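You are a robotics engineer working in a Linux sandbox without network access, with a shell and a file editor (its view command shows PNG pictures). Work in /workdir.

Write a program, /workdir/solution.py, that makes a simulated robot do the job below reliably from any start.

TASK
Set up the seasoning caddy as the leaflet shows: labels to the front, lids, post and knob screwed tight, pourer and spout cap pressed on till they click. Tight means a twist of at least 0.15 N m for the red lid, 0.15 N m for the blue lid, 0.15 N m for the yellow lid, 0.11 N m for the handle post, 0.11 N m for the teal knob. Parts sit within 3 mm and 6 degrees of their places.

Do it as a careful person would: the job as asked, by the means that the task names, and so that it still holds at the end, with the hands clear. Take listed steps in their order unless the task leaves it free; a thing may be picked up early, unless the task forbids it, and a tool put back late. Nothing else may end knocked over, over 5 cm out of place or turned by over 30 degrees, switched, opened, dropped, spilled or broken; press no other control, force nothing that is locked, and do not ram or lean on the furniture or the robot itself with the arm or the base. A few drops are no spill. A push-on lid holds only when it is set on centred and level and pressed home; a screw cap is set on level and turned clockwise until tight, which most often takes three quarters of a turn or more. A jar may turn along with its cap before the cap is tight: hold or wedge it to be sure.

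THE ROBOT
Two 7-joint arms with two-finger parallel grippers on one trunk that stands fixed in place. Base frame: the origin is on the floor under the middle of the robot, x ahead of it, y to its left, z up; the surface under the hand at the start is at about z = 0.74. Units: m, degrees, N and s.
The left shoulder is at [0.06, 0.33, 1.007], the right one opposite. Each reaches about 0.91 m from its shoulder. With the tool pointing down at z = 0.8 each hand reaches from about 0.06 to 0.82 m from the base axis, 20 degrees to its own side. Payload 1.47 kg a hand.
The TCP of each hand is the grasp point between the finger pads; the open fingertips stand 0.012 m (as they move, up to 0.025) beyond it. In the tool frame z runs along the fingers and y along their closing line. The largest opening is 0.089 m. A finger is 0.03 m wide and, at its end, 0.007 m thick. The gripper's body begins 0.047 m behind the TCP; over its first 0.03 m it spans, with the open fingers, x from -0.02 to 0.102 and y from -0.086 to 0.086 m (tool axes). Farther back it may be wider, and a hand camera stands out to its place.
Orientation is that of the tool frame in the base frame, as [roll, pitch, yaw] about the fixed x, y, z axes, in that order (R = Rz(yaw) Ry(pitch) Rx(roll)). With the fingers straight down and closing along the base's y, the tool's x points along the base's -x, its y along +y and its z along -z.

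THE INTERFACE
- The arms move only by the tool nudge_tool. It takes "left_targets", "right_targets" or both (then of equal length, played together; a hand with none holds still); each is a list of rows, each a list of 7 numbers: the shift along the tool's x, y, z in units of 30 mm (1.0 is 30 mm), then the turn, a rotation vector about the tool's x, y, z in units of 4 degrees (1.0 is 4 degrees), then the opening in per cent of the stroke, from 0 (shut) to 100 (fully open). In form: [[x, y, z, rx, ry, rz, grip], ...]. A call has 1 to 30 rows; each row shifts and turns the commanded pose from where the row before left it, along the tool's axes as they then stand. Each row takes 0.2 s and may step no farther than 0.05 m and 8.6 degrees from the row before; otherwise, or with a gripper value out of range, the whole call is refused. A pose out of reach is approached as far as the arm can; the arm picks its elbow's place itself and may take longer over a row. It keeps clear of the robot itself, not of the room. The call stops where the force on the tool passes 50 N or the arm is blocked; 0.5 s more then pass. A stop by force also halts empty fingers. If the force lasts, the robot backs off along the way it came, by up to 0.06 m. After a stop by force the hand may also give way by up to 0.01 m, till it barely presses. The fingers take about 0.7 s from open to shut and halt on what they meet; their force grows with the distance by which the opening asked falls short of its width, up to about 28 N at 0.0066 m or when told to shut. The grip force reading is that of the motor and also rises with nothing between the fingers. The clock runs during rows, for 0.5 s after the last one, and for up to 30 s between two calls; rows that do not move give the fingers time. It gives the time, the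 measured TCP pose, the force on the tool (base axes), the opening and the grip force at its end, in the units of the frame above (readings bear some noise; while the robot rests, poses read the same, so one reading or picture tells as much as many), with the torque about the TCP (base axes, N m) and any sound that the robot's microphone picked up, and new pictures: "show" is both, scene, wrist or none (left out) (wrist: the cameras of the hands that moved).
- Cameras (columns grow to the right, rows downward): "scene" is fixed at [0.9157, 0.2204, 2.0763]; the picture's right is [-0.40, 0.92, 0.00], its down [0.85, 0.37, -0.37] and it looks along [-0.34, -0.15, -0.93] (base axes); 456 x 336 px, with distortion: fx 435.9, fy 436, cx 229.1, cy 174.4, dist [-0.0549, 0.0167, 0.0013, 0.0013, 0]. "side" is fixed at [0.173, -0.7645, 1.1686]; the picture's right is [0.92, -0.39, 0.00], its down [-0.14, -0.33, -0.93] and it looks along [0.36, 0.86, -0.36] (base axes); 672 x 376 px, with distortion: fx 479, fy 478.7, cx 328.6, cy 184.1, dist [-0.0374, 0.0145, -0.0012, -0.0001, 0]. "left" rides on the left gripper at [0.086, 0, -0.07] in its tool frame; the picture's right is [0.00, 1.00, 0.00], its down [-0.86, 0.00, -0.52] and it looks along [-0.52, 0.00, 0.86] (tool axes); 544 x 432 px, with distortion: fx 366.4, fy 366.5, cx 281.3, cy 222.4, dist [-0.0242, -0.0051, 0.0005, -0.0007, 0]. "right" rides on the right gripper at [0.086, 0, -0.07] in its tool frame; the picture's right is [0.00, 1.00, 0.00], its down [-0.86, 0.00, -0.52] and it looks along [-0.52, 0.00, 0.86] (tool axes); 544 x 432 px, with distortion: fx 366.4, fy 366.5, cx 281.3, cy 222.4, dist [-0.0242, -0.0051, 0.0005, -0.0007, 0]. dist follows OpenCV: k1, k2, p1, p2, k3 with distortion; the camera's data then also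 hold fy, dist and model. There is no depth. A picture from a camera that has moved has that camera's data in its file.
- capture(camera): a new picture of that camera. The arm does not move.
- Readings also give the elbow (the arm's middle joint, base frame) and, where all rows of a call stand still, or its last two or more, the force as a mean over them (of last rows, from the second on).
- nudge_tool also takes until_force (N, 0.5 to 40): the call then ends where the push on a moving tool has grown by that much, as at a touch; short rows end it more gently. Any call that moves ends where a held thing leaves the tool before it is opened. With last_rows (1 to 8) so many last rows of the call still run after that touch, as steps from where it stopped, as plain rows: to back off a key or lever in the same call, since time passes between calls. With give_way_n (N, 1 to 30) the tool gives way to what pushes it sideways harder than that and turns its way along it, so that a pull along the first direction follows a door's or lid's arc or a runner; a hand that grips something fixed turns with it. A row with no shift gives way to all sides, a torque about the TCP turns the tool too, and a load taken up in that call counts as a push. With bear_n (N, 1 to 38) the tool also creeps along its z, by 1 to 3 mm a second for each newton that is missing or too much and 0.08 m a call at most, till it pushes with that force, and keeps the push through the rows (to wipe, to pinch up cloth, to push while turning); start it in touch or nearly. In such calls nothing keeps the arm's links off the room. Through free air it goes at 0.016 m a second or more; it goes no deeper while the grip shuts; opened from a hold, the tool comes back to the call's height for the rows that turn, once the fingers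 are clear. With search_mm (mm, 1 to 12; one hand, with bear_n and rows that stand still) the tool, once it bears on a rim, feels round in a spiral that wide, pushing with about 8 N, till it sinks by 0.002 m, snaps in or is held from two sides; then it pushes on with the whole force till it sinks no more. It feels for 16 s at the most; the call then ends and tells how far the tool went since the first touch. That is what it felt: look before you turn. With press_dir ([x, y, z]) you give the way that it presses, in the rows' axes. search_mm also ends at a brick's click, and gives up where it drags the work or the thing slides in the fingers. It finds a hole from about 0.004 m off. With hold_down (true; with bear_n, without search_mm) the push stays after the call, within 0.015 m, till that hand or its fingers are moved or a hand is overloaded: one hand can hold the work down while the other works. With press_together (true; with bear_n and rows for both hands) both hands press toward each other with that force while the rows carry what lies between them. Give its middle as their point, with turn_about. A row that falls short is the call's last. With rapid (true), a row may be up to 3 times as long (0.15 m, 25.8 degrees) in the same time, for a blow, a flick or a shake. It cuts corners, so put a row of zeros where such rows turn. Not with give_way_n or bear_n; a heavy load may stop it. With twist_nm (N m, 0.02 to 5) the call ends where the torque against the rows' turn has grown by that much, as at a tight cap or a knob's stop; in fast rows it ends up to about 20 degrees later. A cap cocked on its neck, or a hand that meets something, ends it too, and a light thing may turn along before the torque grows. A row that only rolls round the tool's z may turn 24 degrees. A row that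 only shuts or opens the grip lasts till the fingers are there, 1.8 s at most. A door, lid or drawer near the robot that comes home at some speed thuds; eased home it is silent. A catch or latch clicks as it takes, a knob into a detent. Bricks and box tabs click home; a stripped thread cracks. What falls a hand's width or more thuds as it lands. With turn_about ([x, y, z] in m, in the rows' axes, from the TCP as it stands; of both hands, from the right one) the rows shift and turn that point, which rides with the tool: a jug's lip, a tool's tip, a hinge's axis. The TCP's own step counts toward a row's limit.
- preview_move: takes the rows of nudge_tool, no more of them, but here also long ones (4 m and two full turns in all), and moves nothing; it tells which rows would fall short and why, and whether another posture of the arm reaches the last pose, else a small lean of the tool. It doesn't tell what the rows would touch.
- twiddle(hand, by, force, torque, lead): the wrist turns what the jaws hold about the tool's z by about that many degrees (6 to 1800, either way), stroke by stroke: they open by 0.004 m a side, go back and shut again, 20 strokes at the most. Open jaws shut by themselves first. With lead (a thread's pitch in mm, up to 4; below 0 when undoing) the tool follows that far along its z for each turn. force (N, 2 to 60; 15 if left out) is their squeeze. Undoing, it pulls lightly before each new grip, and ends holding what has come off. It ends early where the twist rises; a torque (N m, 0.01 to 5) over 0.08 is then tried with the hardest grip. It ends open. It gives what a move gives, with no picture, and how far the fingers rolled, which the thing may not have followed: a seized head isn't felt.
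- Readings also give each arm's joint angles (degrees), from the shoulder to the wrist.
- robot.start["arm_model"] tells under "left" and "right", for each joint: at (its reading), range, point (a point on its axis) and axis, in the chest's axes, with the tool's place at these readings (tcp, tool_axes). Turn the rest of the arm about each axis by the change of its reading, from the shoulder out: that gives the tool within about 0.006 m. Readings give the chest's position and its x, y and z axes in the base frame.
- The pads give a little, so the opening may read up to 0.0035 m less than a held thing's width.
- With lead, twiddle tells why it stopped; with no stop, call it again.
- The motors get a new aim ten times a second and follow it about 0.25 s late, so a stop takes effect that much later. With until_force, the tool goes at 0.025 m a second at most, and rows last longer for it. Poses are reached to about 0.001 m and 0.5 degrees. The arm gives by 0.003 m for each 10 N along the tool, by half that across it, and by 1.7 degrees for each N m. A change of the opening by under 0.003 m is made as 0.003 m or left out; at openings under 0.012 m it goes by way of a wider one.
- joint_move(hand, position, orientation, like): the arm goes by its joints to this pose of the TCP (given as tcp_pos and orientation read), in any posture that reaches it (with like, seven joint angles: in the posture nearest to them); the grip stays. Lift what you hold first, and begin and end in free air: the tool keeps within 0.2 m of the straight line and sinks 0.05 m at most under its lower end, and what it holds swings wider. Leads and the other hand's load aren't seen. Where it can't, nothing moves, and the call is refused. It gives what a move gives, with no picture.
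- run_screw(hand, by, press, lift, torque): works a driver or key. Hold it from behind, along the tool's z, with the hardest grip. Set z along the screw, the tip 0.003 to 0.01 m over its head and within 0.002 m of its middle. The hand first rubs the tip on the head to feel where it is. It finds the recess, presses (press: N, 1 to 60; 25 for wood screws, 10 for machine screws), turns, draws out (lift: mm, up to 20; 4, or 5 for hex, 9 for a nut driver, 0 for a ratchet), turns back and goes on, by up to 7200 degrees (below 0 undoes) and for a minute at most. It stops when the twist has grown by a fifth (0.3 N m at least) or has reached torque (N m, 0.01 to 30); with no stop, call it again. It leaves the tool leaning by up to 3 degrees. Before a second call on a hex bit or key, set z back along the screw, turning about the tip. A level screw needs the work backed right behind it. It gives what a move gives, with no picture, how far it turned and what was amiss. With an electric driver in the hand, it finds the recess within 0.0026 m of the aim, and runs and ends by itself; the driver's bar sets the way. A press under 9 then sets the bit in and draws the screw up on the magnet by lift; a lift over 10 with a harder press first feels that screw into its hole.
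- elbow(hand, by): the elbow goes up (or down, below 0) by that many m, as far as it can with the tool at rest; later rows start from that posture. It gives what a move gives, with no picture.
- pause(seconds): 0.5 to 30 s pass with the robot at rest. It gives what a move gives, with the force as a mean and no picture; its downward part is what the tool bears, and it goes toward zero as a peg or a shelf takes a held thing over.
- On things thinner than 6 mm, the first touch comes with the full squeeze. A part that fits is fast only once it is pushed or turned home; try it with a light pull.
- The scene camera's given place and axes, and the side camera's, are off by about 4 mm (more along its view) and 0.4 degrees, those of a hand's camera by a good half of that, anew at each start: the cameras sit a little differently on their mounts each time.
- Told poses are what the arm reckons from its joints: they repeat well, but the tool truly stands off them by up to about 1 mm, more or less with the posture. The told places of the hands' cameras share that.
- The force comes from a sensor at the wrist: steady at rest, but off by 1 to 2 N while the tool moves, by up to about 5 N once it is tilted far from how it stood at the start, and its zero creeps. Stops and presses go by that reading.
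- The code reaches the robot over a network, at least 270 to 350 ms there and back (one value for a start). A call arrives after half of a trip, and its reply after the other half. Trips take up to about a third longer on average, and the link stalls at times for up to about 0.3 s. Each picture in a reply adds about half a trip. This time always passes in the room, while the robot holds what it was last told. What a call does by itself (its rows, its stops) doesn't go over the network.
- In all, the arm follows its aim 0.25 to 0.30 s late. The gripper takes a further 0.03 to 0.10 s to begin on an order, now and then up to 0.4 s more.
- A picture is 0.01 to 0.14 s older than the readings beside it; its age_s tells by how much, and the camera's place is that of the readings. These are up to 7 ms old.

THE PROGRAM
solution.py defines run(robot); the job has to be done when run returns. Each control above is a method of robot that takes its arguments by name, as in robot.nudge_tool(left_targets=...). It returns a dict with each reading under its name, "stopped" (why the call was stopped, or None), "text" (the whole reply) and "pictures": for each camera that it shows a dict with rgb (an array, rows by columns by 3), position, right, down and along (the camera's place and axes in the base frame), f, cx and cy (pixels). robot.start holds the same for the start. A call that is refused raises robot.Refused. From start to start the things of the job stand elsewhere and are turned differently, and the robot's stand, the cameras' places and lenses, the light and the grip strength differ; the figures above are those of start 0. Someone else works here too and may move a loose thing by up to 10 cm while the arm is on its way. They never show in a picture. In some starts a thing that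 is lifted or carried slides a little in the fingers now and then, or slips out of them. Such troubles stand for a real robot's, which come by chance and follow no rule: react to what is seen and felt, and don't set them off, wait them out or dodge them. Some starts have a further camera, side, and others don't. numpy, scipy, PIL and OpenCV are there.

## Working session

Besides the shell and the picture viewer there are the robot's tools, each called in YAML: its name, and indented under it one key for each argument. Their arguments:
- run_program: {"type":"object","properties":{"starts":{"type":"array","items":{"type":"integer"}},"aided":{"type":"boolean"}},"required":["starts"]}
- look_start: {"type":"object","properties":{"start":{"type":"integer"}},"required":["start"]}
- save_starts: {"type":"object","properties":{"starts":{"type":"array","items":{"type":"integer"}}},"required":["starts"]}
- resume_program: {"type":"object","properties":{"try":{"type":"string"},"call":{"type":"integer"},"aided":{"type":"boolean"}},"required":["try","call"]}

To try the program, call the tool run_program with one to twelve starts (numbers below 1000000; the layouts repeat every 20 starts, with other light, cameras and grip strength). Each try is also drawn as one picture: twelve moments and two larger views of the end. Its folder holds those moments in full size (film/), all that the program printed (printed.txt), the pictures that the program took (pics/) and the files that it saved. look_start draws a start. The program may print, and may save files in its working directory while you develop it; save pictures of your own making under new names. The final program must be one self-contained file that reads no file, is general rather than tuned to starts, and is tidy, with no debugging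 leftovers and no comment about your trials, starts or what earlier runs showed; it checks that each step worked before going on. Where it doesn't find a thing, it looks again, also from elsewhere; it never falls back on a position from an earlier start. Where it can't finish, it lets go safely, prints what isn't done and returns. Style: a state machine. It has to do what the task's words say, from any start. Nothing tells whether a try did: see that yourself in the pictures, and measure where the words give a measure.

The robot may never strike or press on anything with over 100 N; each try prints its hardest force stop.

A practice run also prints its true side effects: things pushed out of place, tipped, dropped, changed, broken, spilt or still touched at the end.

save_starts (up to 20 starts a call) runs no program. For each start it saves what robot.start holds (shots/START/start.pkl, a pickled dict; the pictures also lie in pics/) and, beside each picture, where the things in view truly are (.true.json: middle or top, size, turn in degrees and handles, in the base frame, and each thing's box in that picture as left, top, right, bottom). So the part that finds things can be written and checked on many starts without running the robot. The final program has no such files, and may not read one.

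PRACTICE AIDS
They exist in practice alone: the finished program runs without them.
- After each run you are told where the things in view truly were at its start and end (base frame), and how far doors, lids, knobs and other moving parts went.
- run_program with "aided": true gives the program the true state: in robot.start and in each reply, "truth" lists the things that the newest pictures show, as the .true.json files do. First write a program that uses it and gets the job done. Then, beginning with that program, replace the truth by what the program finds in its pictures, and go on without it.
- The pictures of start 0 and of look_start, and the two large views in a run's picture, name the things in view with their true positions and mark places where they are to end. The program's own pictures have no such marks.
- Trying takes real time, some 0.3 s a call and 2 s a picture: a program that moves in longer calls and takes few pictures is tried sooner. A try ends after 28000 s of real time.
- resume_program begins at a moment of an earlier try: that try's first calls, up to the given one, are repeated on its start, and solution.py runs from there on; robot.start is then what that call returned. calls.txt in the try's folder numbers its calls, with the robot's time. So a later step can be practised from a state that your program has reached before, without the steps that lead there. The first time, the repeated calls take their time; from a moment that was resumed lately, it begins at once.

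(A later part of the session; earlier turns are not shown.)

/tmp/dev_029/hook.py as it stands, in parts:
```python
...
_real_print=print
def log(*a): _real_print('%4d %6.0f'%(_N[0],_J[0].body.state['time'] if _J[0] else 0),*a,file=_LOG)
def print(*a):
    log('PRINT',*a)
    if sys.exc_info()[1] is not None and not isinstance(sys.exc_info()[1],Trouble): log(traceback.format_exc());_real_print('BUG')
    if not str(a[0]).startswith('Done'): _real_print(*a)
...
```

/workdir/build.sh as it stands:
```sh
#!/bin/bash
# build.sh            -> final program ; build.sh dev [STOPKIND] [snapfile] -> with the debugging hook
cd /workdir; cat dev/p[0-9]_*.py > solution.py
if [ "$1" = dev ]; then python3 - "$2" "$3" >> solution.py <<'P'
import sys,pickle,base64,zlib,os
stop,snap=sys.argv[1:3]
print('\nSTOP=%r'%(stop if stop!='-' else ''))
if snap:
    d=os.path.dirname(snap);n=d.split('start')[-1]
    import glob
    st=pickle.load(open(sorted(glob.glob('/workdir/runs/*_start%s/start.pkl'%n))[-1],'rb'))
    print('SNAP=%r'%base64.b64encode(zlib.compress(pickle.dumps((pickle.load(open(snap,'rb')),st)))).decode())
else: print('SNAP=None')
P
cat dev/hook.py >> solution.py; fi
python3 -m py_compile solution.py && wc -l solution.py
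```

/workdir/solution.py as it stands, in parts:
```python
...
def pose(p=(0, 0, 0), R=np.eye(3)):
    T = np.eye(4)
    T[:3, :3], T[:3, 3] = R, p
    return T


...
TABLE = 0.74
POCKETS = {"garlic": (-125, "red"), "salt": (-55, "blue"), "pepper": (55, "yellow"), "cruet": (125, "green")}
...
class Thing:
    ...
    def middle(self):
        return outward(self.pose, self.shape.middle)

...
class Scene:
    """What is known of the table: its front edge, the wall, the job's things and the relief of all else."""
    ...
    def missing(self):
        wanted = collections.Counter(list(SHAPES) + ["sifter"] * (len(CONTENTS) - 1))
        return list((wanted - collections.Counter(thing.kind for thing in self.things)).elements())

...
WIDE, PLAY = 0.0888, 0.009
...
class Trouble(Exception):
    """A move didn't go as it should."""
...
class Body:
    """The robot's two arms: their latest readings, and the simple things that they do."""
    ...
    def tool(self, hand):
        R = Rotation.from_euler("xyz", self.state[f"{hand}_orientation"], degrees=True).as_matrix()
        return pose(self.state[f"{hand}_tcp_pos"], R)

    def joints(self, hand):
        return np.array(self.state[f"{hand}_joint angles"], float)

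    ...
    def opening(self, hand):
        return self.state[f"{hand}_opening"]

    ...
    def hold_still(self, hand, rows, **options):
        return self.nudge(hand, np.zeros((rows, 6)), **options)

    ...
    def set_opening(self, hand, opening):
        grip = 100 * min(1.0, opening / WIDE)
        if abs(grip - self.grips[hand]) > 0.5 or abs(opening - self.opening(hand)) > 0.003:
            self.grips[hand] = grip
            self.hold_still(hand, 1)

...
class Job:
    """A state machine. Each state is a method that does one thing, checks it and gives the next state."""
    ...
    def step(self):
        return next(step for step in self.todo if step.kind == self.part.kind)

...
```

```bash
cd /workdir; cat dev/p4_vision.py; cat dev/tfind.py dev/tplan.py
```

```text
TINT = np.array([[1, -1, 0], [0, -1, 1], [1 / 3, 1 / 3, 1 / 3]], np.float32)
CAMERA_PLACE = np.array([0.086, 0, -0.07])
# Straight pieces of a wide open finger's outline as the camera sees it, in mm along the tool's axes.
FINGER_OUTLINE = np.array([[(11.0, 44.4, 11.15), (-9.0, 44.4, 11.15)], [(-14.95, 44.4, 7.0), (-14.95, 44.4, -9.0)],
                           [(13.95, 48.0, 11.75), (13.95, 51.5, 11.75)], [(13.95, 52.45, 11.0), (13.95, 52.45, -1.0)],
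                           [(13.95, 53.4, -7.0), (13.95, 53.4, -16.0)]])


def sample(image, uv):
    """The picture's values at any array of pixel places."""
    flat = np.resize(uv.reshape(-1, 2).astype(np.float32), (uv.size // 1024 + 1, 512, 2))
    values = cv2.remap(image, flat, None, cv2.INTER_LINEAR, borderMode=cv2.BORDER_REPLICATE)
    return values.reshape(-1, *image.shape[2:])[:uv.size // 2].reshape(*uv.shape[:-1], *image.shape[2:])


def table_in(image, hue, widths):
    """The table's hue in a picture, sought from a guess, with a coarse map of tints and of where it shows."""
    small = cv2.resize(np.log(image + 8) @ TINT.T, None, fx=0.125, fy=0.125, interpolation=cv2.INTER_AREA)
    rough = np.abs(small[..., 2] - cv2.medianBlur(small[..., 2], 5))
    for width in widths:
        weight = np.exp(-np.sum((small[..., :2] - hue) ** 2, axis=2) / (2 * width ** 2) - (rough / 0.04) ** 2)
        weight = np.float32(weight * (small[..., 2] > 3.9) + 1e-9)
        hue = np.average(small[..., :2].reshape(-1, 2), axis=0, weights=weight.ravel())
    return hue, small, weight


def tints(image, hue):
    """Redness, blueness and brightness of each pixel against the table round it, on a log scale."""
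    _, small, weight = table_in(image, hue, (0.03,))
    table = np.r_[hue, np.average(small[..., 2], weights=weight)]
    for blur, amount in ((10, [0.02, 0.02, 1e-3]), (3, [0.3, 0.3, 0.02])):
        table = (cv2.GaussianBlur(weight[..., None] * small, (0, 0), blur) + amount * table) / (
            cv2.GaussianBlur(weight, (0, 0), blur)[..., None] + amount)
    return np.log(image + 8) @ TINT.T - cv2.resize(np.float32(table), image.shape[1::-1])


def likeness(tint, colour):
    """How well tints fit a colour, from 0 to 1; cameras differ in how strong they make it."""
    hue, (darkest, brightest) = np.array(COLOURS[colour][:2], np.float32), COLOURS[colour][2:]
    strength = np.clip(tint[..., :2] @ hue / (hue @ hue + 1e-9), 0.55, 1.4)
    spread = 0.03 + 0.12 * np.linalg.norm(hue)
    off = np.maximum(np.maximum(darkest - tint[..., 2], tint[..., 2] - brightest), 0) / 0.15
    like = np.exp(-0.5 * (np.sum((tint[..., :2] - strength[..., None] * hue) ** 2, axis=-1) / spread ** 2 + off ** 2))
    return like if colour == "table" else like * (1 - likeness(tint, "table"))


def twisted(T, twist):
    """A pose shifted, and turned about its own origin, along the base's axes."""
    return pose(T[:3, 3] + twist[:3], Rotation.from_rotvec(twist[3:]).as_matrix() @ T[:3, :3])


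def aimed(eye, target, yaw):
    """A tool pose, turned as near to `yaw` as it can be, whose camera sees a target from this place."""
    R = pointing_down(yaw)
    ray, wanted = R @ unit([-0.42, 0, 1]), unit(target - eye)
    axis = unit(np.cross(ray, wanted))
    R = turn(axis, angle_about(axis, ray, wanted)) @ R
    return pose(eye - R @ CAMERA_PLACE, R)


def told_mount(picture, tool):
    axes = Rotation.from_matrix(np.array([picture["right"], picture["down"], picture["along"]]).T)
    return np.linalg.solve(tool, pose(picture["position"], axes.as_matrix()))


class Camera:
    """What is known of a hand's camera: its mount on the tool, and the hue that it gives the table."""

    def __init__(self, picture, tool):
        self.mount, self.hue = told_mount(picture, tool), np.array([0.07, -0.16])

    def calibrate(self, views):
        """Takes both from views over the table with the fingers wide open, and gives these views anew."""
        told = np.array([told_mount(view.picture, view.tool) for view in views])
        self.mount = pose(told[:, :3, 3].mean(axis=0), Rotation.from_matrix(told[:, :3, :3]).mean().as_matrix())
        self.hue = np.median([table_in(view.image, self.hue, (0.08, 0.05, 0.03, 0.03))[0] for view in views], axis=0)
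        view = View(views[0].picture, pose(), views[0].opening, self)
        view.image = np.mean([view.image for view in views], axis=0)
        ends = np.vstack([FINGER_OUTLINE, FINGER_OUTLINE * [1, -1, 1]]) / 1000
        points = np.linspace(ends[:, 0], ends[:, 1], 10).reshape(-1, 3)
        tangents = np.tile(unit(ends[:, 1] - ends[:, 0]), (10, 1))
        free = np.diag([0.008, 0.006, 0.008, 0.004, 0.004, 0.004])
        seen_at, support = fit(lambda T: [Outline(view, T, points, tangents)], pose(), free)
        if support > 0.5:
            self.mount = np.linalg.solve(seen_at, self.mount)
        return [View(view.picture, view.tool, view.opening, self) for view in views]


class View:
    """A picture of a hand's camera, with the tool's pose and the fingers' opening."""

    def __init__(self, picture, tool, opening, camera):
        self.picture, self.tool, self.opening = picture, tool, opening
        self.frame = tool @ camera.mount
        self.eye = self.frame[:3, 3]
        self.focus = np.array([picture["f"], picture.get("fy", picture["f"])])
        self.centre = np.array([picture["cx"], picture["cy"]])
        self.lens = picture.get("dist", np.zeros(5))
        self.image = cv2.GaussianBlur(picture["rgb"].astype(np.float32), (0, 0), 0.7)
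        self.size = np.array(self.image.shape[1::-1])
        self.tint = tints(self.image, camera.hue)
        self.likeness = functools.lru_cache(maxsize=2)(functools.partial(likeness, self.tint))
        self.drawn = None, None

    def project(self, points):
        local = inward(self.frame, points)
        x, y = np.moveaxis(np.clip(local[..., :2] / np.maximum(local[..., 2:], 1e-3), -1.5, 1.5), -1, 0)
        k1, k2, p1, p2, k3 = self.lens
        r = x * x + y * y
        scale = 1 + r * (k1 + r * (k2 + r * k3)) + 2 * p1 * y + 2 * p2 * x
        return np.stack([x * scale + p2 * r, y * scale + p1 * r], -1) * self.focus + self.centre

    def frames(self, uv, border=3):
        return ((uv > border) & (uv < self.size - 1 - border)).all(axis=-1)

    def depths(self, things):
        """For each pixel, the distance beyond which the fingers or one of these things hide everything."""
        state = [thing.pose.tobytes() for thing in things]
        if self.drawn[0] == state:
            return self.drawn[1]
        depth = np.full(self.size[::-1], np.inf, np.float32)
        self.drawn = state, depth
        parts = [(np.linalg.norm(wire - self.eye, axis=1).max(), wire)
                 for shape, T in [(gripper(self.opening), self.tool)] + [(t.shape, t.pose) for t in things]
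                 for wire in (outward(T, prism.wire) for prism in shape.in_sight)]
        for far, wire in sorted(parts, key=lambda part: -part[0]):
            hull = cv2.convexHull(np.rint(self.project(wire)).astype(np.int32))
            cv2.fillConvexPoly(depth, hull, float(far))
            cv2.polylines(depth, [hull], True, float(far), 7)
        return depth

    def pixels(self, points):
        """Each point's row and column, and whether it is in the picture."""
        uv = self.project(points)
        column, row = np.moveaxis(np.clip(np.rint(uv), 0, self.size - 1).astype(int), -1, 0)
        return (row, column), self.frames(uv)

    def plainly_shows(self, points, things):
        """Each point's pixel, and whether the point lies before the fingers and all of these things."""
        at, inside = self.pixels(points)
        return at, inside & (self.depths(things)[at] > np.linalg.norm(points - self.eye, axis=-1))

    def shows(self, points, shape, T, others, slack=0.0004):
        """Which of a placed shape's points, `slack` deep in it at most, are in the picture and hidden by nothing."""
        seen = self.frames(self.project(points))
        way = outward(T, shape.middle) - self.eye
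        for other, at, grown in [(shape, T, -slack), (gripper(self.opening), self.tool, 0.002)] + [
                (thing.shape, thing.pose, 0.002) for thing in others]:
            middle = outward(at, other.middle) - self.eye
            aside = middle - way * np.clip(middle @ way / (way @ way), 0, 1)
            if not seen.any() or np.linalg.norm(aside) > shape.radius + other.radius:
                continue
            eye, local = inward(at, self.eye), inward(at, points)
            for prism in other.in_sight:
                seen &= ~prism.hides(eye, local, grown)
        return seen


class Outline:
    """Edges that a body at T should show in a view, and how they move in it with the body."""

    def __init__(self, view, T, points, tangents):
        self.view, self.points, self.tangents = view, outward(T, points), tangents
        self.uv = view.project(self.points)
        slopes = (view.project(self.points[:, None] + 1e-4 * np.eye(3)) - self.uv[:, None]) / 1e-4
        along = np.einsum("ni,nij->nj", tangents @ T[:3, :3].T, slopes)
        self.normals = unit(along[:, ::-1] * [1, -1])
        self.push = np.einsum("nij,nj->ni", slopes, self.normals)
        self.motion = np.c_[self.push, np.cross(self.points - T[:3, 3], self.push)]
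        self.length = np.minimum(np.linalg.norm(along, axis=1) * EDGE_SPACING / 2.5, 1)

    def contrast(self, reach):
        """The steps in colour across each edge, every half pixel to `reach` pixels either side."""
        offsets = np.arange(-2 * reach - 1, 2 * reach + 2) / 2
        line = sample(self.view.image, self.uv[:, None] + offsets[:, None] * self.normals[:, None])
        middle = line[:, 2 * reach - 3:2 * reach + 6].mean(axis=(1, 2))
        return np.linalg.norm(line[:, 2:] - line[:, :-2], axis=2) / (middle[:, None] + 25)

    def offsets(self, reach):
        """How many pixels away the nearest clear edge lies, and how clear it is, from 0 to 1."""
        step = self.contrast(reach + 1)
        before, here, after = step[:, :-2], step[:, 1:-1], step[:, 2:]
        places = np.arange(-2 * reach - 1, 2 * reach + 2) / 2 + 0.25 * (after - before) / np.maximum(
            2 * here - before - after, 1e-6)
        clear = np.where((here >= before) & (here > after), here ** 2 / (here ** 2 + FAINT ** 2), 0)
        best = np.argmax(clear * np.sqrt(here) / (1 + (places / reach) ** 2), axis=1)[:, None]
        return np.clip(np.take_along_axis(places, best, 1)[:, 0], -9, 9), np.take_along_axis(clear, best, 1)[:, 0]

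    def measure(self, reach=2):
        """The offsets, and the weight that each deserves."""
        offsets, clear = self.offsets(reach)
        return offsets, self.length * clear / (1 + (offsets / (0.45 * reach)) ** 2) ** 2


def outlines(shape, T, views, others):
    found = []
    for view in views:
        if view.frames(view.project(outward(T, shape.middle)), -1500 * shape.radius):
            eye = inward(T, view.eye)
            points, tangents = (np.vstack(a) for a in zip(*(p.edge_points(eye) for p in shape.prisms if p.edges)))
            seen = view.shows(outward(T, points), shape, T, others)
            if seen.any():
                found.append(Outline(view, T, points[seen], tangents[seen]))
    return found


def imprint(shape, T, view, others):
    """A placed shape's clear edges just where a view shows them, as points and directions in the shape's frame."""
    for outline in outlines(shape, T, [view], others):
        offsets, clear = outline.offsets(3)
        points = outline.points + outline.push * (offsets / dot(outline.push, outline.push))[:, None]
        kept = (clear > 0.4) & (np.abs(offsets) < 3)
        if kept.any():
            return inward(T, points[kept]), outline.tangents[kept]
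    return None


def fit(outlines_at, T, free):
    """Moves a body till its edges lie on those seen. `free` holds the twists by which it may be off at most.

    Gives the pose and the share of its edges that the pictures bear out."""
    found = outlines_at(T)
    if not found:
        return T, 0.0
    motion = np.vstack([o.motion for o in found]) @ free.T
    spans = np.abs(motion).max(axis=0)
    reach = int(min(spans.sum(), 60)) + 3
    step = np.vstack([np.sqrt(np.minimum(o.contrast(reach), 0.4)) * o.length[:, None] for o in found])
    pitch = max(1.0, (np.prod(2 * spans[spans > 3] + 1) / 6000) ** (1 / max(np.sum(spans > 3), 1)))
    grid = np.stack(np.meshgrid(*(np.linspace(-1, 1, 2 * math.ceil(s / pitch) + 1) if s > 3 else 0.0
                                  for s in spans)), -1)
    grid, some = grid.reshape(-1, len(free)), np.arange(0, len(step), 1 + len(step) // 500)
    columns = np.clip(np.rint(2 * (grid @ motion[some].T + reach)), 0, 4 * reach).astype(int)
    amount = grid[np.argmax(step[some, columns].sum(axis=1) * (1 - 0.02 * dot(grid, grid)))]
    for reach in (4, 3, 2, 2):
        found = outlines_at(twisted(T, amount @ free))
        if not found:
            return T, 0.0
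        motion = np.vstack([o.motion for o in found]) @ free.T
        offsets, weights = (np.concatenate(a) for a in zip(*(o.measure(reach) for o in found)))
        amount = amount + np.linalg.solve((motion.T * weights) @ motion + np.eye(len(free)),
                                          (motion.T * weights) @ offsets - amount)
    return twisted(T, amount @ free), weights.sum() / max(sum(o.length.sum() for o in found), 12)


def on_table(shift, degrees=0.0):
    """The twists of a thing that stays on the table."""
    return np.diag([shift, shift, 0, 0, 0, math.radians(degrees)])[[0, 1, 5] if degrees else [0, 1]]


def agreement(shape, T, views, others):
    """How well the pictures show a placed shape's colours, from 0 to 1, and how many times over they show it."""
    shares, shown = [], []
    for prism, points, normals in shape.paint:
        points, total, like = outward(T, points), 0.0, 0.0
        for view in views:
            facing = dot(normals @ T[:3, :3].T, unit(view.eye - points))
            weight = facing * (facing > 0.2) * view.shows(points, shape, T, others)
            like += weight @ likeness(sample(view.tint, view.project(points)), prism.colour)
            total += weight.sum()
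        if total > 1:
            shares.append(like / total)
        shown.append(total / len(points))
    return np.mean(shares) if shares else 0.0, np.mean(shown)


def colour_layers(shape, rest):
    """Level cuts through a resting shape: colour, height, points inside and points just outside."""
    layers = []
    for prism, points, normals in shape.paint:
        wire, top = outward(rest, prism.wire), outward(rest, points[normals @ rest[2, :3] > 0.6])
        hull = cv2.convexHull(wire[:, :2].astype(np.float32))[:, 0]
        rim = np.linspace(hull, np.roll(hull, 1, axis=0), 4).reshape(-1, 2)
        centre = (hull.min(axis=0) + hull.max(axis=0)) / 2
        around = rim + 0.007 * unit(rim - centre)
        if len(top) > 2:
            layers.append((prism.colour, top[:, 2].mean(), top[:, :2], around))
        heights = np.arange(wire[:, 2].min() + 0.015, wire[:, 2].max() - 0.025, 0.04)
        for z in [wire[:, 2].max()] if rest[2, 2] < -0.5 else heights:
            layers.append((prism.colour, z, centre + 0.7 * (rim - centre), around))
    return layers


def likely_places(kind, rest, views, others, low, high, count):
    """The poses on the table between two corners at which a kind's colours show best from above."""
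    cell, shape = 0.003, SHAPES[kind]
    rest = pose([*-outward(rest, shape.middle)[:2], 0]) @ rest
    margin = math.ceil(shape.radius / cell) + 4
    xs, ys = (np.arange(a - margin * cell, b + margin * cell, cell) for a, b in zip(low, high))
    layers, maps = colour_layers(shape, rest), []
    for colour, z, _, _ in layers:
        grid = np.stack(np.broadcast_arrays(xs[:, None], ys, z), -1)
        maps.append(colour_map(colour, grid, views, others))
    period = PERIODS.get(kind, 1) if rest[2, 2] > 0.5 else 360
    yaws, scores = np.arange(0.0, period, np.clip(0.6 / shape.radius, 3, 15)), []
    for yaw in yaws:
        score = 0.0
        for like, (_, _, inside, around) in zip(maps, layers):
            kernel = np.zeros((2 * margin + 1,) * 2, np.float32)
            for points, weight in ((inside, 1.0), (around, -0.8)):
                cells = np.rint(points @ turn(UP, yaw)[:2, :2].T / cell).astype(int) + margin
                np.add.at(kernel, tuple(cells.T), weight / len(points))
            score = score + cv2.filter2D(like, -1, kernel)
        scores.append(score[margin:-margin, margin:-margin] / len(layers))
    best, places = np.max(scores, axis=0), []
    while len(places) < count and best.max() > 0.08:
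        i, j = np.unravel_index(best.argmax(), best.shape)
        yaw = yaws[np.argmax([score[i, j] for score in scores])]
        places.append((best[i, j], standing([xs[i + margin], ys[j + margin], 0], yaw) @ rest))
        best[max(i - 7, 0):i + 8, max(j - 7, 0):j + 8] = 0
    return places


def colour_map(colour, points, views, others):
    """How much each point shows a colour, over the views that have it in plain sight."""
    like, seen = 0.0, 0.5
    for view in views:
        at, free = view.plainly_shows(points, others)
        like, seen = like + free * view.likeness(colour)[at], seen + free
    return np.float32(like / seen)
exec(open('/workdir/dev/lib.py').read())
import time
KINDS=list(SHAPES)+['sifter']*2
for s in map(int,sys.argv[1:]):
    V,TH=load_views(s);t0=time.time()
    S=Scene();S.measure_table(V);S.find(V);S.verify(V);F=S.things;t1=time.time();o=[];L=[]
    for t in F:
        _,sc=sight(t.kind,t.pose,V,S.without(t),on_table(.003,6*(t.kind in PERIODS or tilt_of(t.pose)>45)))
        m=min((x for x in TH if x.kind==t.kind),key=lambda x:np.linalg.norm(outward(x.pose,x.shape.middle)-t.middle))
        e=np.linalg.norm(outward(m.pose,m.shape.middle)-t.middle)*1e3
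        dy=wrap(yaw_of(t.pose)-yaw_of(m.pose),PERIODS.get(t.kind,1))
        if e>6 or abs(dy)>8*(1+99*(t.kind=='spoon')) or abs(tilt_of(t.pose)-tilt_of(m.pose))>10 or sc<.4: o.append('%s e%.0f dy%.0f sc%.2f'%(t.kind,e,dy,sc))
        if t.kind in POCKETS:
            ks=label_sides(t);k=ks[0];kt=int(round(wrap(yaw_of(m.pose)-yaw_of(t.pose))/90))%4
            L.append((np.delete(t.bars,kt).max(),t.bars[kt] if t.sights[kt]>.4 else 9))
            if t.label_hue.any() and t.kind!='cruet' and max(CONTENTS,key=lambda k:t.label_hue@unit(COLOURS[POCKETS[k][1]][:2]))!=t.kind: o.append('colour %s %s'%(t.kind,t.label_hue))
            if len(ks)>1: o.append(t.kind[0]+str(len(ks))+'?'+'!'*(kt not in ks))
            elif abs(wrap(yaw_of(t.pose)+90*k-yaw_of(m.pose)))>30: o.append('WRONG LABEL %s %s %s'%(t.kind,'',''))
    S.fill(.28);S.carve(V)
    print(s,len(F),'front %.3f wall %.3f'%(S.front,S.wall),'bare %.2f lab %.2f'%(max(l[0] for l in L),min(l[1] for l in L)),o,flush=True)
    pickle.dump((S.front,S.wall,S.relief,[(t.kind,t.pose) for t in F]),open(f'/workdir/data/scene{s}.pkl','wb'))
exec(open('/workdir/dev/lib.py').read())
import time
class FB:
    def __init__(s,st):
        s.arms={h:Arm(st,h) for h in HANDS};s.q={h:Body.home_joints(s,h) for h in HANDS};s.homes=dict(s.q)
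    def joints(s,h): return s.q[h]
    def is_home(s,h): return True
def load(s):
    d,T=survey(s);S=Scene();S.front,S.wall,S.relief,F=pickle.load(open(f'/workdir/data/scene{s}.pkl','rb'))
    S.wall+=.011;S.things=[Thing(t.kind,t.pose@standing([0,0,0],90*(tilt_of(t.pose)>45))) for t in true_things(T)];S.carve([])
    B=FB(d[0][2]);return S,B,Planner(B,S)
def desc(tr,thing):
    return '%s%.0f%s'%(tr.hand[0],math.degrees(math.acos(min(1,-tr.pick.tool[2,2]))),'/%.0f'%tr.cost if tr.cost>7 else '')
if __name__=='__main__':
  for s in map(int,sys.argv[1:]):
    S,B,P=load(s);o=[];t0=time.time();todo=leaflet()
    while todo:
        st,th=min(((st,t) for st in todo if st.number==todo[0].number for t in S.of(st.kind) if not t.base),key=lambda p:np.linalg.norm(p[1].middle-(S.of(p[0].base)[0].pose@p[0].place)[:3,3]))
        todo.remove(st);goal=S.of(st.base)[0].pose@st.place
        tr=P.transfer(th,goal,st.sunk,bool(st.pitch));txt=''
        if not tr:
            tr=P.relay(th,goal,st.sunk,bool(st.pitch))
            if tr:
                txt=desc(tr,th)+'>';th.pose=tr.goal;tr=P.transfer(th,goal,st.sunk,bool(st.pitch))
        if tr:
            r=P.route(tr.hand,B.homes[tr.hand],tr.pick.q,tr.opening)
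            if txt or not r or len(desc(tr,th))>2: o.append(st.kind[:3]+':'+txt+desc(tr,th)+('' if r else ' NOROUTE'))
        else: o.append(st.kind+':FAIL')
        th.pose=goal;th.base=S.of(st.base)[0]
    print(s,'%.0fs'%(time.time()-t0),' '.join(o),flush=True)
```

```bash
cd /workdir; cat dev/p2_shapes.py; grep -n "width_of(\|grasps(\|turns_of(" dev/*.py | grep -v "def "
```

```text
EDGE_SPACING = 0.0025
FAINT = 0.06


def pose(p=(0, 0, 0), R=np.eye(3)):
    T = np.eye(4)
    T[:3, :3], T[:3, 3] = R, p
    return T


def standing(p, yaw):
    return pose(p, turn(UP, yaw))


def raised(T, by):
    return pose(T[:3, 3] + by * UP, T[:3, :3])


def yaw_of(T):
    return math.degrees(math.atan2(T[1, 0], T[0, 0]))


def tilt_of(T):
    return math.degrees(math.acos(np.clip(T[2, 2], -1, 1)))


def outward(T, points):
    return points @ T[:3, :3].T + T[:3, 3]


def inward(T, points):
    return (points - T[:3, 3]) @ T[:3, :3]


class Prism:
    """A rectangle with rounded corners, drawn out along z. Sizes are given in mm."""

    def __init__(self, foot, top, half, corner=None, at=(0, 0), colour=None, edges="", facing_front=False):
        half_x, half_y = np.broadcast_to(half, 2)
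        self.half = np.array([half_x, half_y, (top - foot) / 2]) / 1000
        self.corner = (min(half_x, half_y) if corner is None else corner) / 1000
        self.frame = pose(R=turn([1, 0, 0], 90.0 * facing_front)) @ pose(np.array([*at, (foot + top) / 2]) / 1000)
        self.colour, self.edges = colour, edges
        self.solid = top > foot
        self.ring, self.normals = self.rim(max(12, int(self.girth() / EDGE_SPACING)))

    def rim(self, count):
        """Evenly spread points round the section, with their outward normals."""
        angle = np.arange(0.0, 360.0, 3.0) + 1.5
        normals = heading(angle)
        line = np.sign(normals) * (self.half - self.corner) + self.corner * normals
        line, normals = np.vstack([line, line[:1]]), np.vstack([normals, normals[:1]])
        way = np.r_[0, np.cumsum(np.linalg.norm(np.diff(line, axis=0), axis=1) + 1e-9)]
        where = (np.arange(count) + 0.5) * way[-1] / count
        points, normals = (np.stack([np.interp(where, way, c) for c in a.T], 1) for a in (line, normals))
        return points, unit(normals)

    def girth(self):
        return 4 * (self.half[0] + self.half[1] - 2 * self.corner) + 2 * math.pi * self.corner

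    def wire(self):
        """Points on both rims and on four lines between them."""
        spacing = 0.006
        rim = self.rim(max(8, int(self.girth() / spacing)))[0]
        diagonal = heading(np.arange(45.0, 360.0, 90.0))
        corners = np.sign(diagonal) * (self.half - self.corner) + self.corner * diagonal
        heights = np.linspace(-1, 1, 2 + int(2 * self.half[2] / spacing)) * self.half[2]
        points = [rim + z * UP for z in heights[[0, -1]]] + [corners + z * UP for z in heights]
        return outward(self.frame, np.vstack(points))

    def edge_points(self, eye):
        """Points and directions of the edges that face an eye: top rim, bottom rim and side outlines."""
        eye, height = inward(self.frame, eye), self.half[2]
        facing = (dot(eye - self.ring, self.normals) > 0) & self.solid
        points, tangents = [np.zeros((0, 3))], [np.zeros((0, 3))]
        for name, sign in (("t", 1), ("b", -1)):
            if name in self.edges:
                shown = facing | (sign * eye[2] > height)
                points.append(self.ring[shown] + sign * height * UP)
                tangents.append(np.cross(UP, self.normals[shown]))
        if "s" in self.edges and facing.any():
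            bearing = angle_about(UP, -eye * [1, 1, 0], self.ring - eye * [1, 1, 0])
            heights = np.arange(EDGE_SPACING / 2 - height, height, EDGE_SPACING)[:, None] * UP
            points += [self.ring[side] + heights for side in (bearing.argmin(), bearing.argmax())]
            tangents += [np.tile(UP, (2 * len(heights), 1))]
        return outward(self.frame, np.vstack(points)), np.vstack(tangents) @ self.frame[:3, :3].T

    def skin(self):
        """Points on the top and the side, away from their edges, with their normals."""
        inset = min(0.0022, self.half[0] / 2)
        rim, normals = self.rim(int(np.clip(self.girth() / 0.007, 8, 60)))
        points = [(rim - inset * normals) * size + self.half[2] * UP for size in (1, 0.6)]
        facing = [np.tile(UP, (len(rim) * len(points), 1))]
        for z in np.arange(0.004 - self.half[2], self.half[2] - 0.002, 0.009):
            points.append(rim + z * UP)
            facing.append(normals)
        return outward(self.frame, np.vstack(points)), np.vstack(facing) @ self.frame[:3, :3].T

    def distance(self, points):
        q = np.abs(inward(self.frame, points)) - self.half
        x, y, z = q[..., 0] + self.corner, q[..., 1] + self.corner, q[..., 2]
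        side = np.hypot(np.maximum(x, 0), np.maximum(y, 0)) + np.minimum(np.maximum(x, y), 0) - self.corner
        return np.hypot(np.maximum(side, 0), np.maximum(z, 0)) + np.minimum(np.maximum(side, z), 0)

    def hides(self, eye, points, grown):
        """Whether the prism, grown by a margin, stands between the eye and each point."""
        eye, half = inward(self.frame, eye), np.maximum(self.half + grown, 1e-5)
        ray = inward(self.frame, points) - eye + 1e-12
        low, high = (-half - eye) / ray, (half - eye) / ray
        enter, leave = np.minimum(low, high).max(axis=1), np.maximum(low, high).min(axis=1)
        radius = np.hypot(*(self.half[:2] - self.corner)) + self.corner + grown
        a, b = dot(ray[:, :2], ray[:, :2]), ray[:, :2] @ eye[:2]
        root = np.sqrt(np.maximum(b * b - a * (eye[:2] @ eye[:2] - radius ** 2), 0))
        return np.maximum(np.maximum(enter, (-b - root) / a), 0) < np.minimum(np.minimum(leave, (root - b) / a), 1)


class Shape:
    """A rigid body made of prisms; flat ones are only marks on it."""

    def __init__(self, *prisms, in_sight=None):
        self.prisms = prisms
        self.solids = [prism for prism in prisms if prism.solid]
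        self.in_sight = self.solids[:in_sight]
        self.wire = np.vstack([prism.wire for prism in self.solids])
        self.low, self.high = self.wire.min(axis=0), self.wire.max(axis=0)
        self.middle = (self.low + self.high) / 2
        self.radius = np.linalg.norm(self.wire - self.middle, axis=1).max()

    def paint(self):
        """For each coloured prism, the points of its surface that no later prism covers, and their normals."""
        parts = []
        for i, prism in enumerate(self.prisms):
            if prism.colour:
                points, normals = prism.skin()
                bare = np.all([np.ones(len(points))] + [p.distance(points) > 0.001 for p in self.prisms[i + 1:]], 0)
                parts.append((prism, points[bare], normals[bare]))
        return parts

    def distance(self, points):
        return np.min([prism.distance(points) for prism in self.solids], axis=0)

    def nearest(self, points, within):
        close = points[((points > self.low - within) & (points < self.high + within)).all(axis=1)]
        return min(within, self.distance(close).min()) if len(close) else within

    def gap(self, T, other, other_T, within):
        """The distance between two placed shapes, or `within` if it is larger."""
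        apart = np.linalg.norm(outward(T, self.middle) - outward(other_T, other.middle))
        if apart > self.radius + other.radius + within:
            return within
        relative = np.linalg.solve(T, other_T)
        return min(self.nearest(outward(relative, other.wire), within),
                   other.nearest(inward(relative, self.wire), within))


@functools.lru_cache(maxsize=None)
def gripper_shape(millimetres):
    half = millimetres / 2
    tip = 55 * math.cos(math.asin((half - 9) / 55)) - 29.9
    fingers = [Prism(foot, top, (width, out / 2), 0, (0, side * (half + out / 2)))
               for foot, top, width, out in ((tip - 12, tip, 16, 7.5), (tip - 40, tip - 12, 16, 14),
                                             (tip - 56, tip - 38, 16, 26), (-85, tip - 56, 12, 44))
               for side in (1, -1)]
    return Shape(*fingers, Prism(-90, -43, (30, 53), 10), Prism(-180, -90, (38, 53), 25), Prism(-250, -180, 42),
                 Prism(-120, -78, (15, 22), 0, (-45, 0)), Prism(-104, -60, (24, 18), 0, (90, 0)),
                 Prism(-128, -90, (25, 15), 0, (55, 0)), in_sight=6)


def gripper(opening):
    return gripper_shape(round(opening * 1000))
dev/p6_plan.py:204:            opening = width_of(thing) + play
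dev/p6_plan.py:215:        ways = [[standing([0, 0, 0], yaw) for yaw in ((0,) if thing.kind in PERIODS else turns_of(thing))]]
dev/p6_plan.py:222:                                  self.stances(hand, tools, width_of(thing) + PLAY, self.scene.without(thing),
dev/p6_plan.py:232:        groups = [[yaw] for yaw in turns_of(thing)] if thing.kind in PERIODS else [turns_of(thing)]
dev/p6_plan.py:233:        for (cost, grasp), hand, turns in itertools.product(grasps(thing)[:1 if coaxial else None], HANDS, groups):
dev/p6_plan.py:241:                            hand, pick.q, place.q, width_of(thing), (thing, hold)):
dev/p9_job.py:195:                tools = [part.pose @ standing([0, 0, 0], yaw) @ top for yaw in turns_of(part)]
dev/p9_job.py:199:                found = self.planner.picks(hand, part, grasps(part)[0][1], turns_of(part))
dev/p9_job.py:233:        return -0.005 < self.body.opening(self.hand) - width_of(self.part) < 0.003
dev/p9_job.py:296:        self.body.set_opening(self.hand, width_of(self.part) + PLAY)
```

```bash
cd /workdir; export OMP_NUM_THREADS=1 OPENBLAS_NUM_THREADS=1; ./build.sh dev; (timeout 560 python3 dev/tfind.py 0 1 2 3 4 5 6 7 8 9 > /tmp/f1.txt 2>&1 &) ; timeout 560 python3 dev/tfind.py 10 11 12 13 14 15 16 17 18 19 > /tmp/f2.txt 2>&1; sleep 5; cat /tmp/f1.txt /tmp/f2.txt
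```

```text
2274 solution.py
0 16 front 0.347 wall 0.498 bare 0.03 lab 0.71 []
1 16 front 0.245 wall 0.498 bare 0.05 lab 0.47 ['s3?', 'p2?', 'cruet e1 dy-0 sc0.35', 'c3?']
2 16 front 0.345 wall 0.500 bare 0.02 lab 0.36 ['p2?', 'cruet e1 dy-6 sc0.40', 'c3?']
3 16 front 0.247 wall 0.546 bare 0.04 lab 0.58 ['s2?', 'g3?']
4 16 front 0.297 wall 0.548 bare 0.02 lab 0.25 ['s2?']
5 16 front 0.347 wall 0.598 bare 0.02 lab 0.64 []
6 16 front 0.345 wall 0.498 bare 0.02 lab 0.71 ['s2?', 'c3?']
7 16 front 0.297 wall 0.498 bare 0.03 lab 9.00 ['s3?', 'g3?', 'p2?']
8 16 front 0.197 wall 0.550 bare 0.01 lab 0.89 ['g3?', 's3?', 'p2?', 'cruet e1 dy0 sc0.40']
9 16 front 0.195 wall 0.546 bare 0.03 lab 9.00 ['s3?', 'g3?', 'p2?', 'c2?']
10 16 front 0.197 wall 0.498 bare 0.02 lab 0.47 ['p2?', 'c2?']
11 16 front 0.197 wall 0.550 bare 0.04 lab 0.37 ['g2?', 'cruet e0 dy0 sc0.38', 'c2?']
12 16 front 0.247 wall 0.548 bare 0.02 lab 0.29 ['p2?', 'g3?']
13 16 front 0.197 wall 0.548 bare 0.01 lab 0.33 ['cruet e2 dy-1 sc0.36']
14 16 front 0.195 wall 0.548 bare 0.04 lab 0.44 ['cap e3 dy0 sc0.49', 'p2?', 'c3?']
15 16 front 0.245 wall 0.498 bare 0.03 lab 9.00 ['g2?', 's2?', 'spoon e0 dy123 sc0.32']
16 16 front 0.195 wall 0.498 bare 0.02 lab 0.41 ['p3?', 'cruet e1 dy0 sc0.39', 'c2?']
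17 16 front 0.347 wall 0.498 bare 0.02 lab 0.56 ['p2?', 'cap e2 dy0 sc0.43', 's3?']
18 16 front 0.297 wall 0.600 bare 0.04 lab 0.51 ['p3?', 'c3?']
19 16 front 0.195 wall 0.598 bare 0.07 lab 0.51 ['s2?', 'c2?']
```

```bash
cd /workdir; export OMP_NUM_THREADS=1 OPENBLAS_NUM_THREADS=1; (timeout 560 python3 dev/tplan.py 0 1 2 3 4 5 6 7 8 9 > /tmp/f1.txt 2>&1 &) ; timeout 560 python3 dev/tplan.py 10 11 12 13 14 15 16 17 18 19 > /tmp/f2.txt 2>&1; sleep 15; cat /tmp/f1.txt /tmp/f2.txt; cat dev/lib.py | head -40; cat dev/vl.py; cat dev/lg.sh
```

```text
0 11s cru:l10 cap:r10 spo:r10
1 13s 
2 16s cru:l30 pep:l20 cap:r0/9>r60/8 spo:r10
3 10s 
4 14s spo:l10/7
5 13s sif:r10 pos:r0>l0 spo:r10
6 11s cru:l10 pos:r0>l0 kno:r0>l0 spo:r10
7 14s sal:l10 sif:r10
8 19s sif:r20
9 24s gar:l20 pep:l10 sif:l10 cap:r60/8
10 13s sal:l10
11 14s pep:l10 sif:l10 cap:r60/8
12 19s gar:l20 sif:l10 cap:r45/12 spo:r10
13 18s gar:l20
14 16s gar:l45/7 cru:l10 cap:r60/8
15 14s spo:r10
16 21s sal:l10
17 13s cru:l20 sal:l45/12 cap:r60/7 kno:r0>l0
18 17s cap:l60/9 spo:r10
19 12s sal:l30 spo:r10
import glob,sys,os
sys.path.insert(0,'/workdir/dev')
for f in sorted(glob.glob('/workdir/dev/p[0-9]_*.py')): exec(compile(open(f).read(),f,'exec'))
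from data import *
from show import mont
np.set_printoptions(precision=2,suppress=True,linewidth=170)
def toolof(st,h): return pose(st[h+'_tcp_pos'],Rotation.from_euler('xyz',st[h+'_orientation'],degrees=True).as_matrix())
class TT:
    def __init__(s,kind,T): s.kind=s.name=kind;s.shape=SHAPES[kind];s.pose=T
def true_things(T):
    out=[]
    for t in T:
        c=np.array(t['centre'])
        if t['tilt']>45: P=pose(c,turn(UP,t['yaw'])@turn([0,1,0],90.))@pose([0,0,-t['size'][2]/2])
        else: P=standing([c[0],c[1],t['foot_top_z'][0]],t['yaw'])
        out.append(TT(t['kind'],P));out[-1].t=t
    return out
NOM=pose([.086,0,-.07],Rotation.from_matrix(np.array([[0,1,0],[-.8557,0,-.5175],[-.5175,0,.8557]]).T).as_matrix())
def told(p): return pose(p['position'],Rotation.from_matrix(np.array([p['right'],p['down'],p['along']]).T).as_matrix())
def load_views(i):
    d,T=survey(i);V=[]
    for h in HANDS[::-1]:
        c=[Camera(p,toolof(st,h)) for g,p,st,_ in d if g==h][0];W=c.calibrate([View(p,toolof(st,h),st[h+'_opening'],c) for g,p,st,_ in d if g==h])
        for v in W: v.hand=h
        V+=W
    return V,true_things(T)
def fit_thing(t,V,TH,free,T=None):
    oth=[x for x in TH if x is not t]
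    return fit(lambda T:outlines(t.shape,T,V,oth),t.pose if T is None else T,free)
def draw(v,things,sc=1,crop=None):
    im=cv2.resize(np.clip(v.image,0,255).astype(np.uint8),None,fx=sc,fy=sc,interpolation=cv2.INTER_CUBIC)
    for t in things:
      for o in outlines(t.shape,t.pose,[v],[x for x in things if x is not t]):
        for u in (o.uv+.5)*sc-.5: cv2.circle(im,(int(round(u[0])),int(round(u[1]))),0 if sc<3 else 1,(255,0,255),-1)
    if crop is not None:
        c=v.project(outward(crop[0].pose,crop[0].shape.middle))*sc
        im=cv2.getRectSubPix(im,(crop[1],crop[1]),(float(c[0]),float(c[1])))
    return im
exec(open('/workdir/dev/lib.py').read())
class Cam: pass
def records(run):
    out=[]
    with open(f'/workdir/runs/{run}/views.pkl','rb') as f:
        while 1:
            try: out.append(dict(pickle.load(f),old=int(run[:3])<24))
            except EOFError: return out
def unpack(r):
    c=Cam();c.mount,c.hue=r['snap']['cams'][r['hand']]
    if r.get('old'): c.mount=pose([-.00105,0,0])@c.mount
    p=dict(r['picture']);p['rgb']=cv2.imdecode(p['rgb'],1)
    v=View(p,r['tool'],r['opening'],c);s=r['snap'];S=Scene.__new__(Scene);S.decoys,S.lost,S.doubts,S.unsettled=[],[],[],set()
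    S.front,S.wall,S.relief=s['front'],s['wall'],s['relief'].astype(int)
    S.things=[Thing(t[0],t[1]) for t in s['things']]
    for t,x in zip(S.things,s['things']): t.base=None if x[2] is None else S.things[x[2]];t.inspected,t.bars,t.sights,t.label_hue,t.mouth=x[3:]
    part=None if r['part'] is None else S.things[r['part']]
    if r['hold'] is not None: part.pose=r['tool']@r['hold']
    return v,S,part
def rec(run,n): return [r for r in records(run) if r['n']==n][0]
#!/bin/bash
# lg.sh RUN FROM TO [grep-v pattern]
awk -v a=$2 -v b=$3 '$1>=a && $1<=b' /workdir/runs/$1/log.txt | grep -v "${4:-XXXX}" | sed -E 's/stopped in row ([0-9]+) \((left|right) hand\)/row \1/; s/the force on the tool changed by as muc/touch/; s/nudge_tool //; s/ tilt 0.0\/0.0//; s/ dyaw -?0.0$//; s/  +/ /g; s/ \[\] / /; s/ Mz .*//' | cut -c1-150
```

```bash
cd /workdir; grep -h -i "left the\|leaves\|slip" runs/02[5-9]*/log.txt | cut -c1-220 | head -30; cat dev/ed.py
```

```text
 465   1046     nudge_tool {} stopped in row 7 (right hand): the held thing left the tool; the comma [] z 0.9111 op 0.0073 F [ 0.  0. -1.] Mz 0.00
 465   1046 PRINT Trouble in 'grasp': stopped in row 7 (right hand): the held thing left the tool; the commanded pose is now the measured one
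 224    488     nudge_tool {} stopped in row 2 (right hand): the held thing left the tool; the comma [] z 0.9469 op 0.0000 F [ 0. -0. -0.] Mz 0.01
 224    488 PRINT Trouble in 'recover': stopped in row 2 (right hand): the held thing left the tool; the commanded pose is now the measured one
  89    183     nudge_tool {} stopped in row 8 (left hand): the held thing left the tool; the comman [] z 0.8856 op 0.0000 F [0. 0. 0.] Mz -0.01
  89    183 PRINT Trouble in 'grasp': stopped in row 8 (left hand): the held thing left the tool; the commanded pose is now the measured one
 762   1748     nudge_tool {} stopped in row 3 (right hand): the held thing left the tool; the comma [] z 0.7892 op 0.0000 F [ 0.  1. -0.] Mz 0.09
 762   1748 PRINT Trouble in 'grasp': stopped in row 3 (right hand): the held thing left the tool; the commanded pose is now the measured one
 232    525     nudge_tool {} stopped in row 8 (left hand): the held thing left the tool; the comman [] z 0.8837 op 0.0088 F [-1.  0. -0.] Mz 0.01
 232    525 PRINT Trouble in 'grasp': stopped in row 8 (left hand): the held thing left the tool; the commanded pose is now the measured one
 187    379     nudge_tool {} stopped in row 6 (left hand): the held thing left the tool; the comman [] z 0.8509 op 0.0356 F [ 0. -0. -1.] Mz 0.02
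 187    379 PRINT Trouble in 'grasp': stopped in row 6 (left hand): the held thing left the tool; the commanded pose is now the measured one
 299    681     joint_move {} stopped (left hand): the held thing left the tool; the commanded pose  ['miss 36'] z 0.9036 op 0.0000 F [ 0.  2. -2.] Mz 0.02
 299    681 PRINT Trouble in 'carry': stopped (left hand): the held thing left the tool; the commanded pose is now the measured one
 246    503     nudge_tool {} stopped in row 6 (left hand): the held thing left the tool; the comman [] z 0.8130 op 0.0072 F [ 0. -0. -0.] Mz 0.03
 246    503 PRINT Trouble in 'grasp': stopped in row 6 (left hand): the held thing left the tool; the commanded pose is now the measured one
 264    547     joint_move {} stopped (left hand): the held thing left the tool; the commanded pose  ['heard: thud', 'miss 59'] z 0.9116 op 0.0000 F [2. 4. 2.] Mz 0.05
 264    547 PRINT Trouble in 'carry': stopped (left hand): the held thing left the tool; the commanded pose is now the measured one
  70    147     nudge_tool {} stopped in row 9 (left hand): the held thing left the tool; the comman [] z 0.8755 op 0.0000 F [0. 0. 0.] Mz 0.00
  70    147 PRINT Trouble in 'grasp': stopped in row 9 (left hand): the held thing left the tool; the commanded pose is now the measured one
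 503   1142     nudge_tool {} stopped in row 6 (right hand): the held thing left the tool; the comma [] z 0.9096 op 0.0000 F [0. 0. 0.] Mz -0.02
 503   1142 PRINT Trouble in 'carry': stopped in row 6 (right hand): the held thing left the tool; the commanded pose is now the measured one
 428    974     nudge_tool {} stopped in row 8 (right hand): the held thing left the tool; the comma ['heard: thud'] z 0.9438 op 0.0000 F [-0. -1. -0.] Mz 0.04
 428    974 PRINT Trouble in 'carry': stopped in row 8 (right hand): the held thing left the tool; the commanded pose is now the measured one
def sub(p,a,b,n=1):
    p='/workdir/dev/'+p;s=open(p).read();assert s.count(a)>=1,(p,a);open(p,'w').write(s.replace(a,b) if n==0 else s.replace(a,b,n))
def between_(p,a,b,new):
    p='/workdir/dev/'+p;s=open(p).read();i=s.index(a);j=s.index(b,i+1) if b else len(s);open(p,'w').write(s[:i]+new+s[j:])
```

```bash
cd /workdir; cat >> dev/hook.py <<'E'
# ---- practice only: let parts fall in mid-carry, to try the recovery
DROP=float(DROPP);_RNG=[None];_DROPPED=set();_ARMED=[None]
if DROP:
    _sw=Body.swing
    def _s(self,hand,q):
        J=_J[0]
        if _ARMED[0] and _ST[0]=='carry' and J.pilot.loads[hand]:
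            f=_ARMED[0];_ARMED[0]=None
            q0=self.joints(hand);_sw(self,hand,q0+f*(q-q0));J.part.pose=self.tool(hand)@J.hold
            self.set_opening(hand,min(WIDE,self.opening(hand)+.03));self.hold_still(hand,3);self.set_opening(hand,0)
            _real_print('DROPPED',J.part.kind,'call',_N[0],'h %.2f'%(J.part.pose[2,3]-TABLE));log('DROPPED',J.part.kind,J.part.middle.round(3))
            raise Trouble('test drop')
        return _sw(self,hand,q)
    Body.swing=_s
    _ca=Job.carry
    def carry(self):
        if _RNG[0] is None: _RNG[0]=np.random.default_rng(int(1e4*sum(np.abs(self.body.robot.start['right_tcp_pos']))+1e3*self.body.robot.start['pictures']['left']['f']))
        _ARMED[0]=None
        if self.step.name not in _DROPPED:
            _DROPPED.add(self.step.name)
            if _RNG[0].random()<DROP*(.4 if self.part.kind in POCKETS else 1): _ARMED[0]=_RNG[0].uniform(.03,.7)
        return _ca(self)
    Job.carry=carry
    _gu=Job.give_up
    def give_up(self):
        try: _gu(self)
        except Trouble as e: log('give_up trouble',e)
        miss=self.scene.missing();steps=[s for s in self.todo if s.number==self.todo[0].number]
        bad=[s for s in steps if s.kind in miss][:1] or [self.todo[0]]
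        _real_print('SKIP',bad[0].name,'call',_N[0]);log('SKIP',bad[0].name)
        gone={bad[0].kind}
        if 'cruet' in gone: gone.add('pourer')
        self.todo=[s for s in self.todo if s is not bad[0] and s.base not in gone]
        _SKIPPED.append(bad[0].kind);self.part=None;self.troubles=0;self.tours=1;self.scene.lost.clear();self.scene.unsettled.clear()
        return self.choose if len(_SKIPPED)<4 else self.finish
    Job.give_up=give_up;_SKIPPED=[]
    _mi=Scene.missing
    Scene.missing=lambda self:list((collections.Counter(_mi(self))-collections.Counter(_SKIPPED)).elements())
E
python3 - <<'E'
p='/workdir/build.sh';s=open(p).read()
s=s.replace("if snap:","print('DROPP=%r'%os.environ.get('DROP','0'))\nif snap:",1);open(p,'w').write(s)
E
DROP=0.4 ./build.sh dev; grep -n "DROPP=" solution.py
```

```text
2313 solution.py
2157:DROPP='0.4'
```

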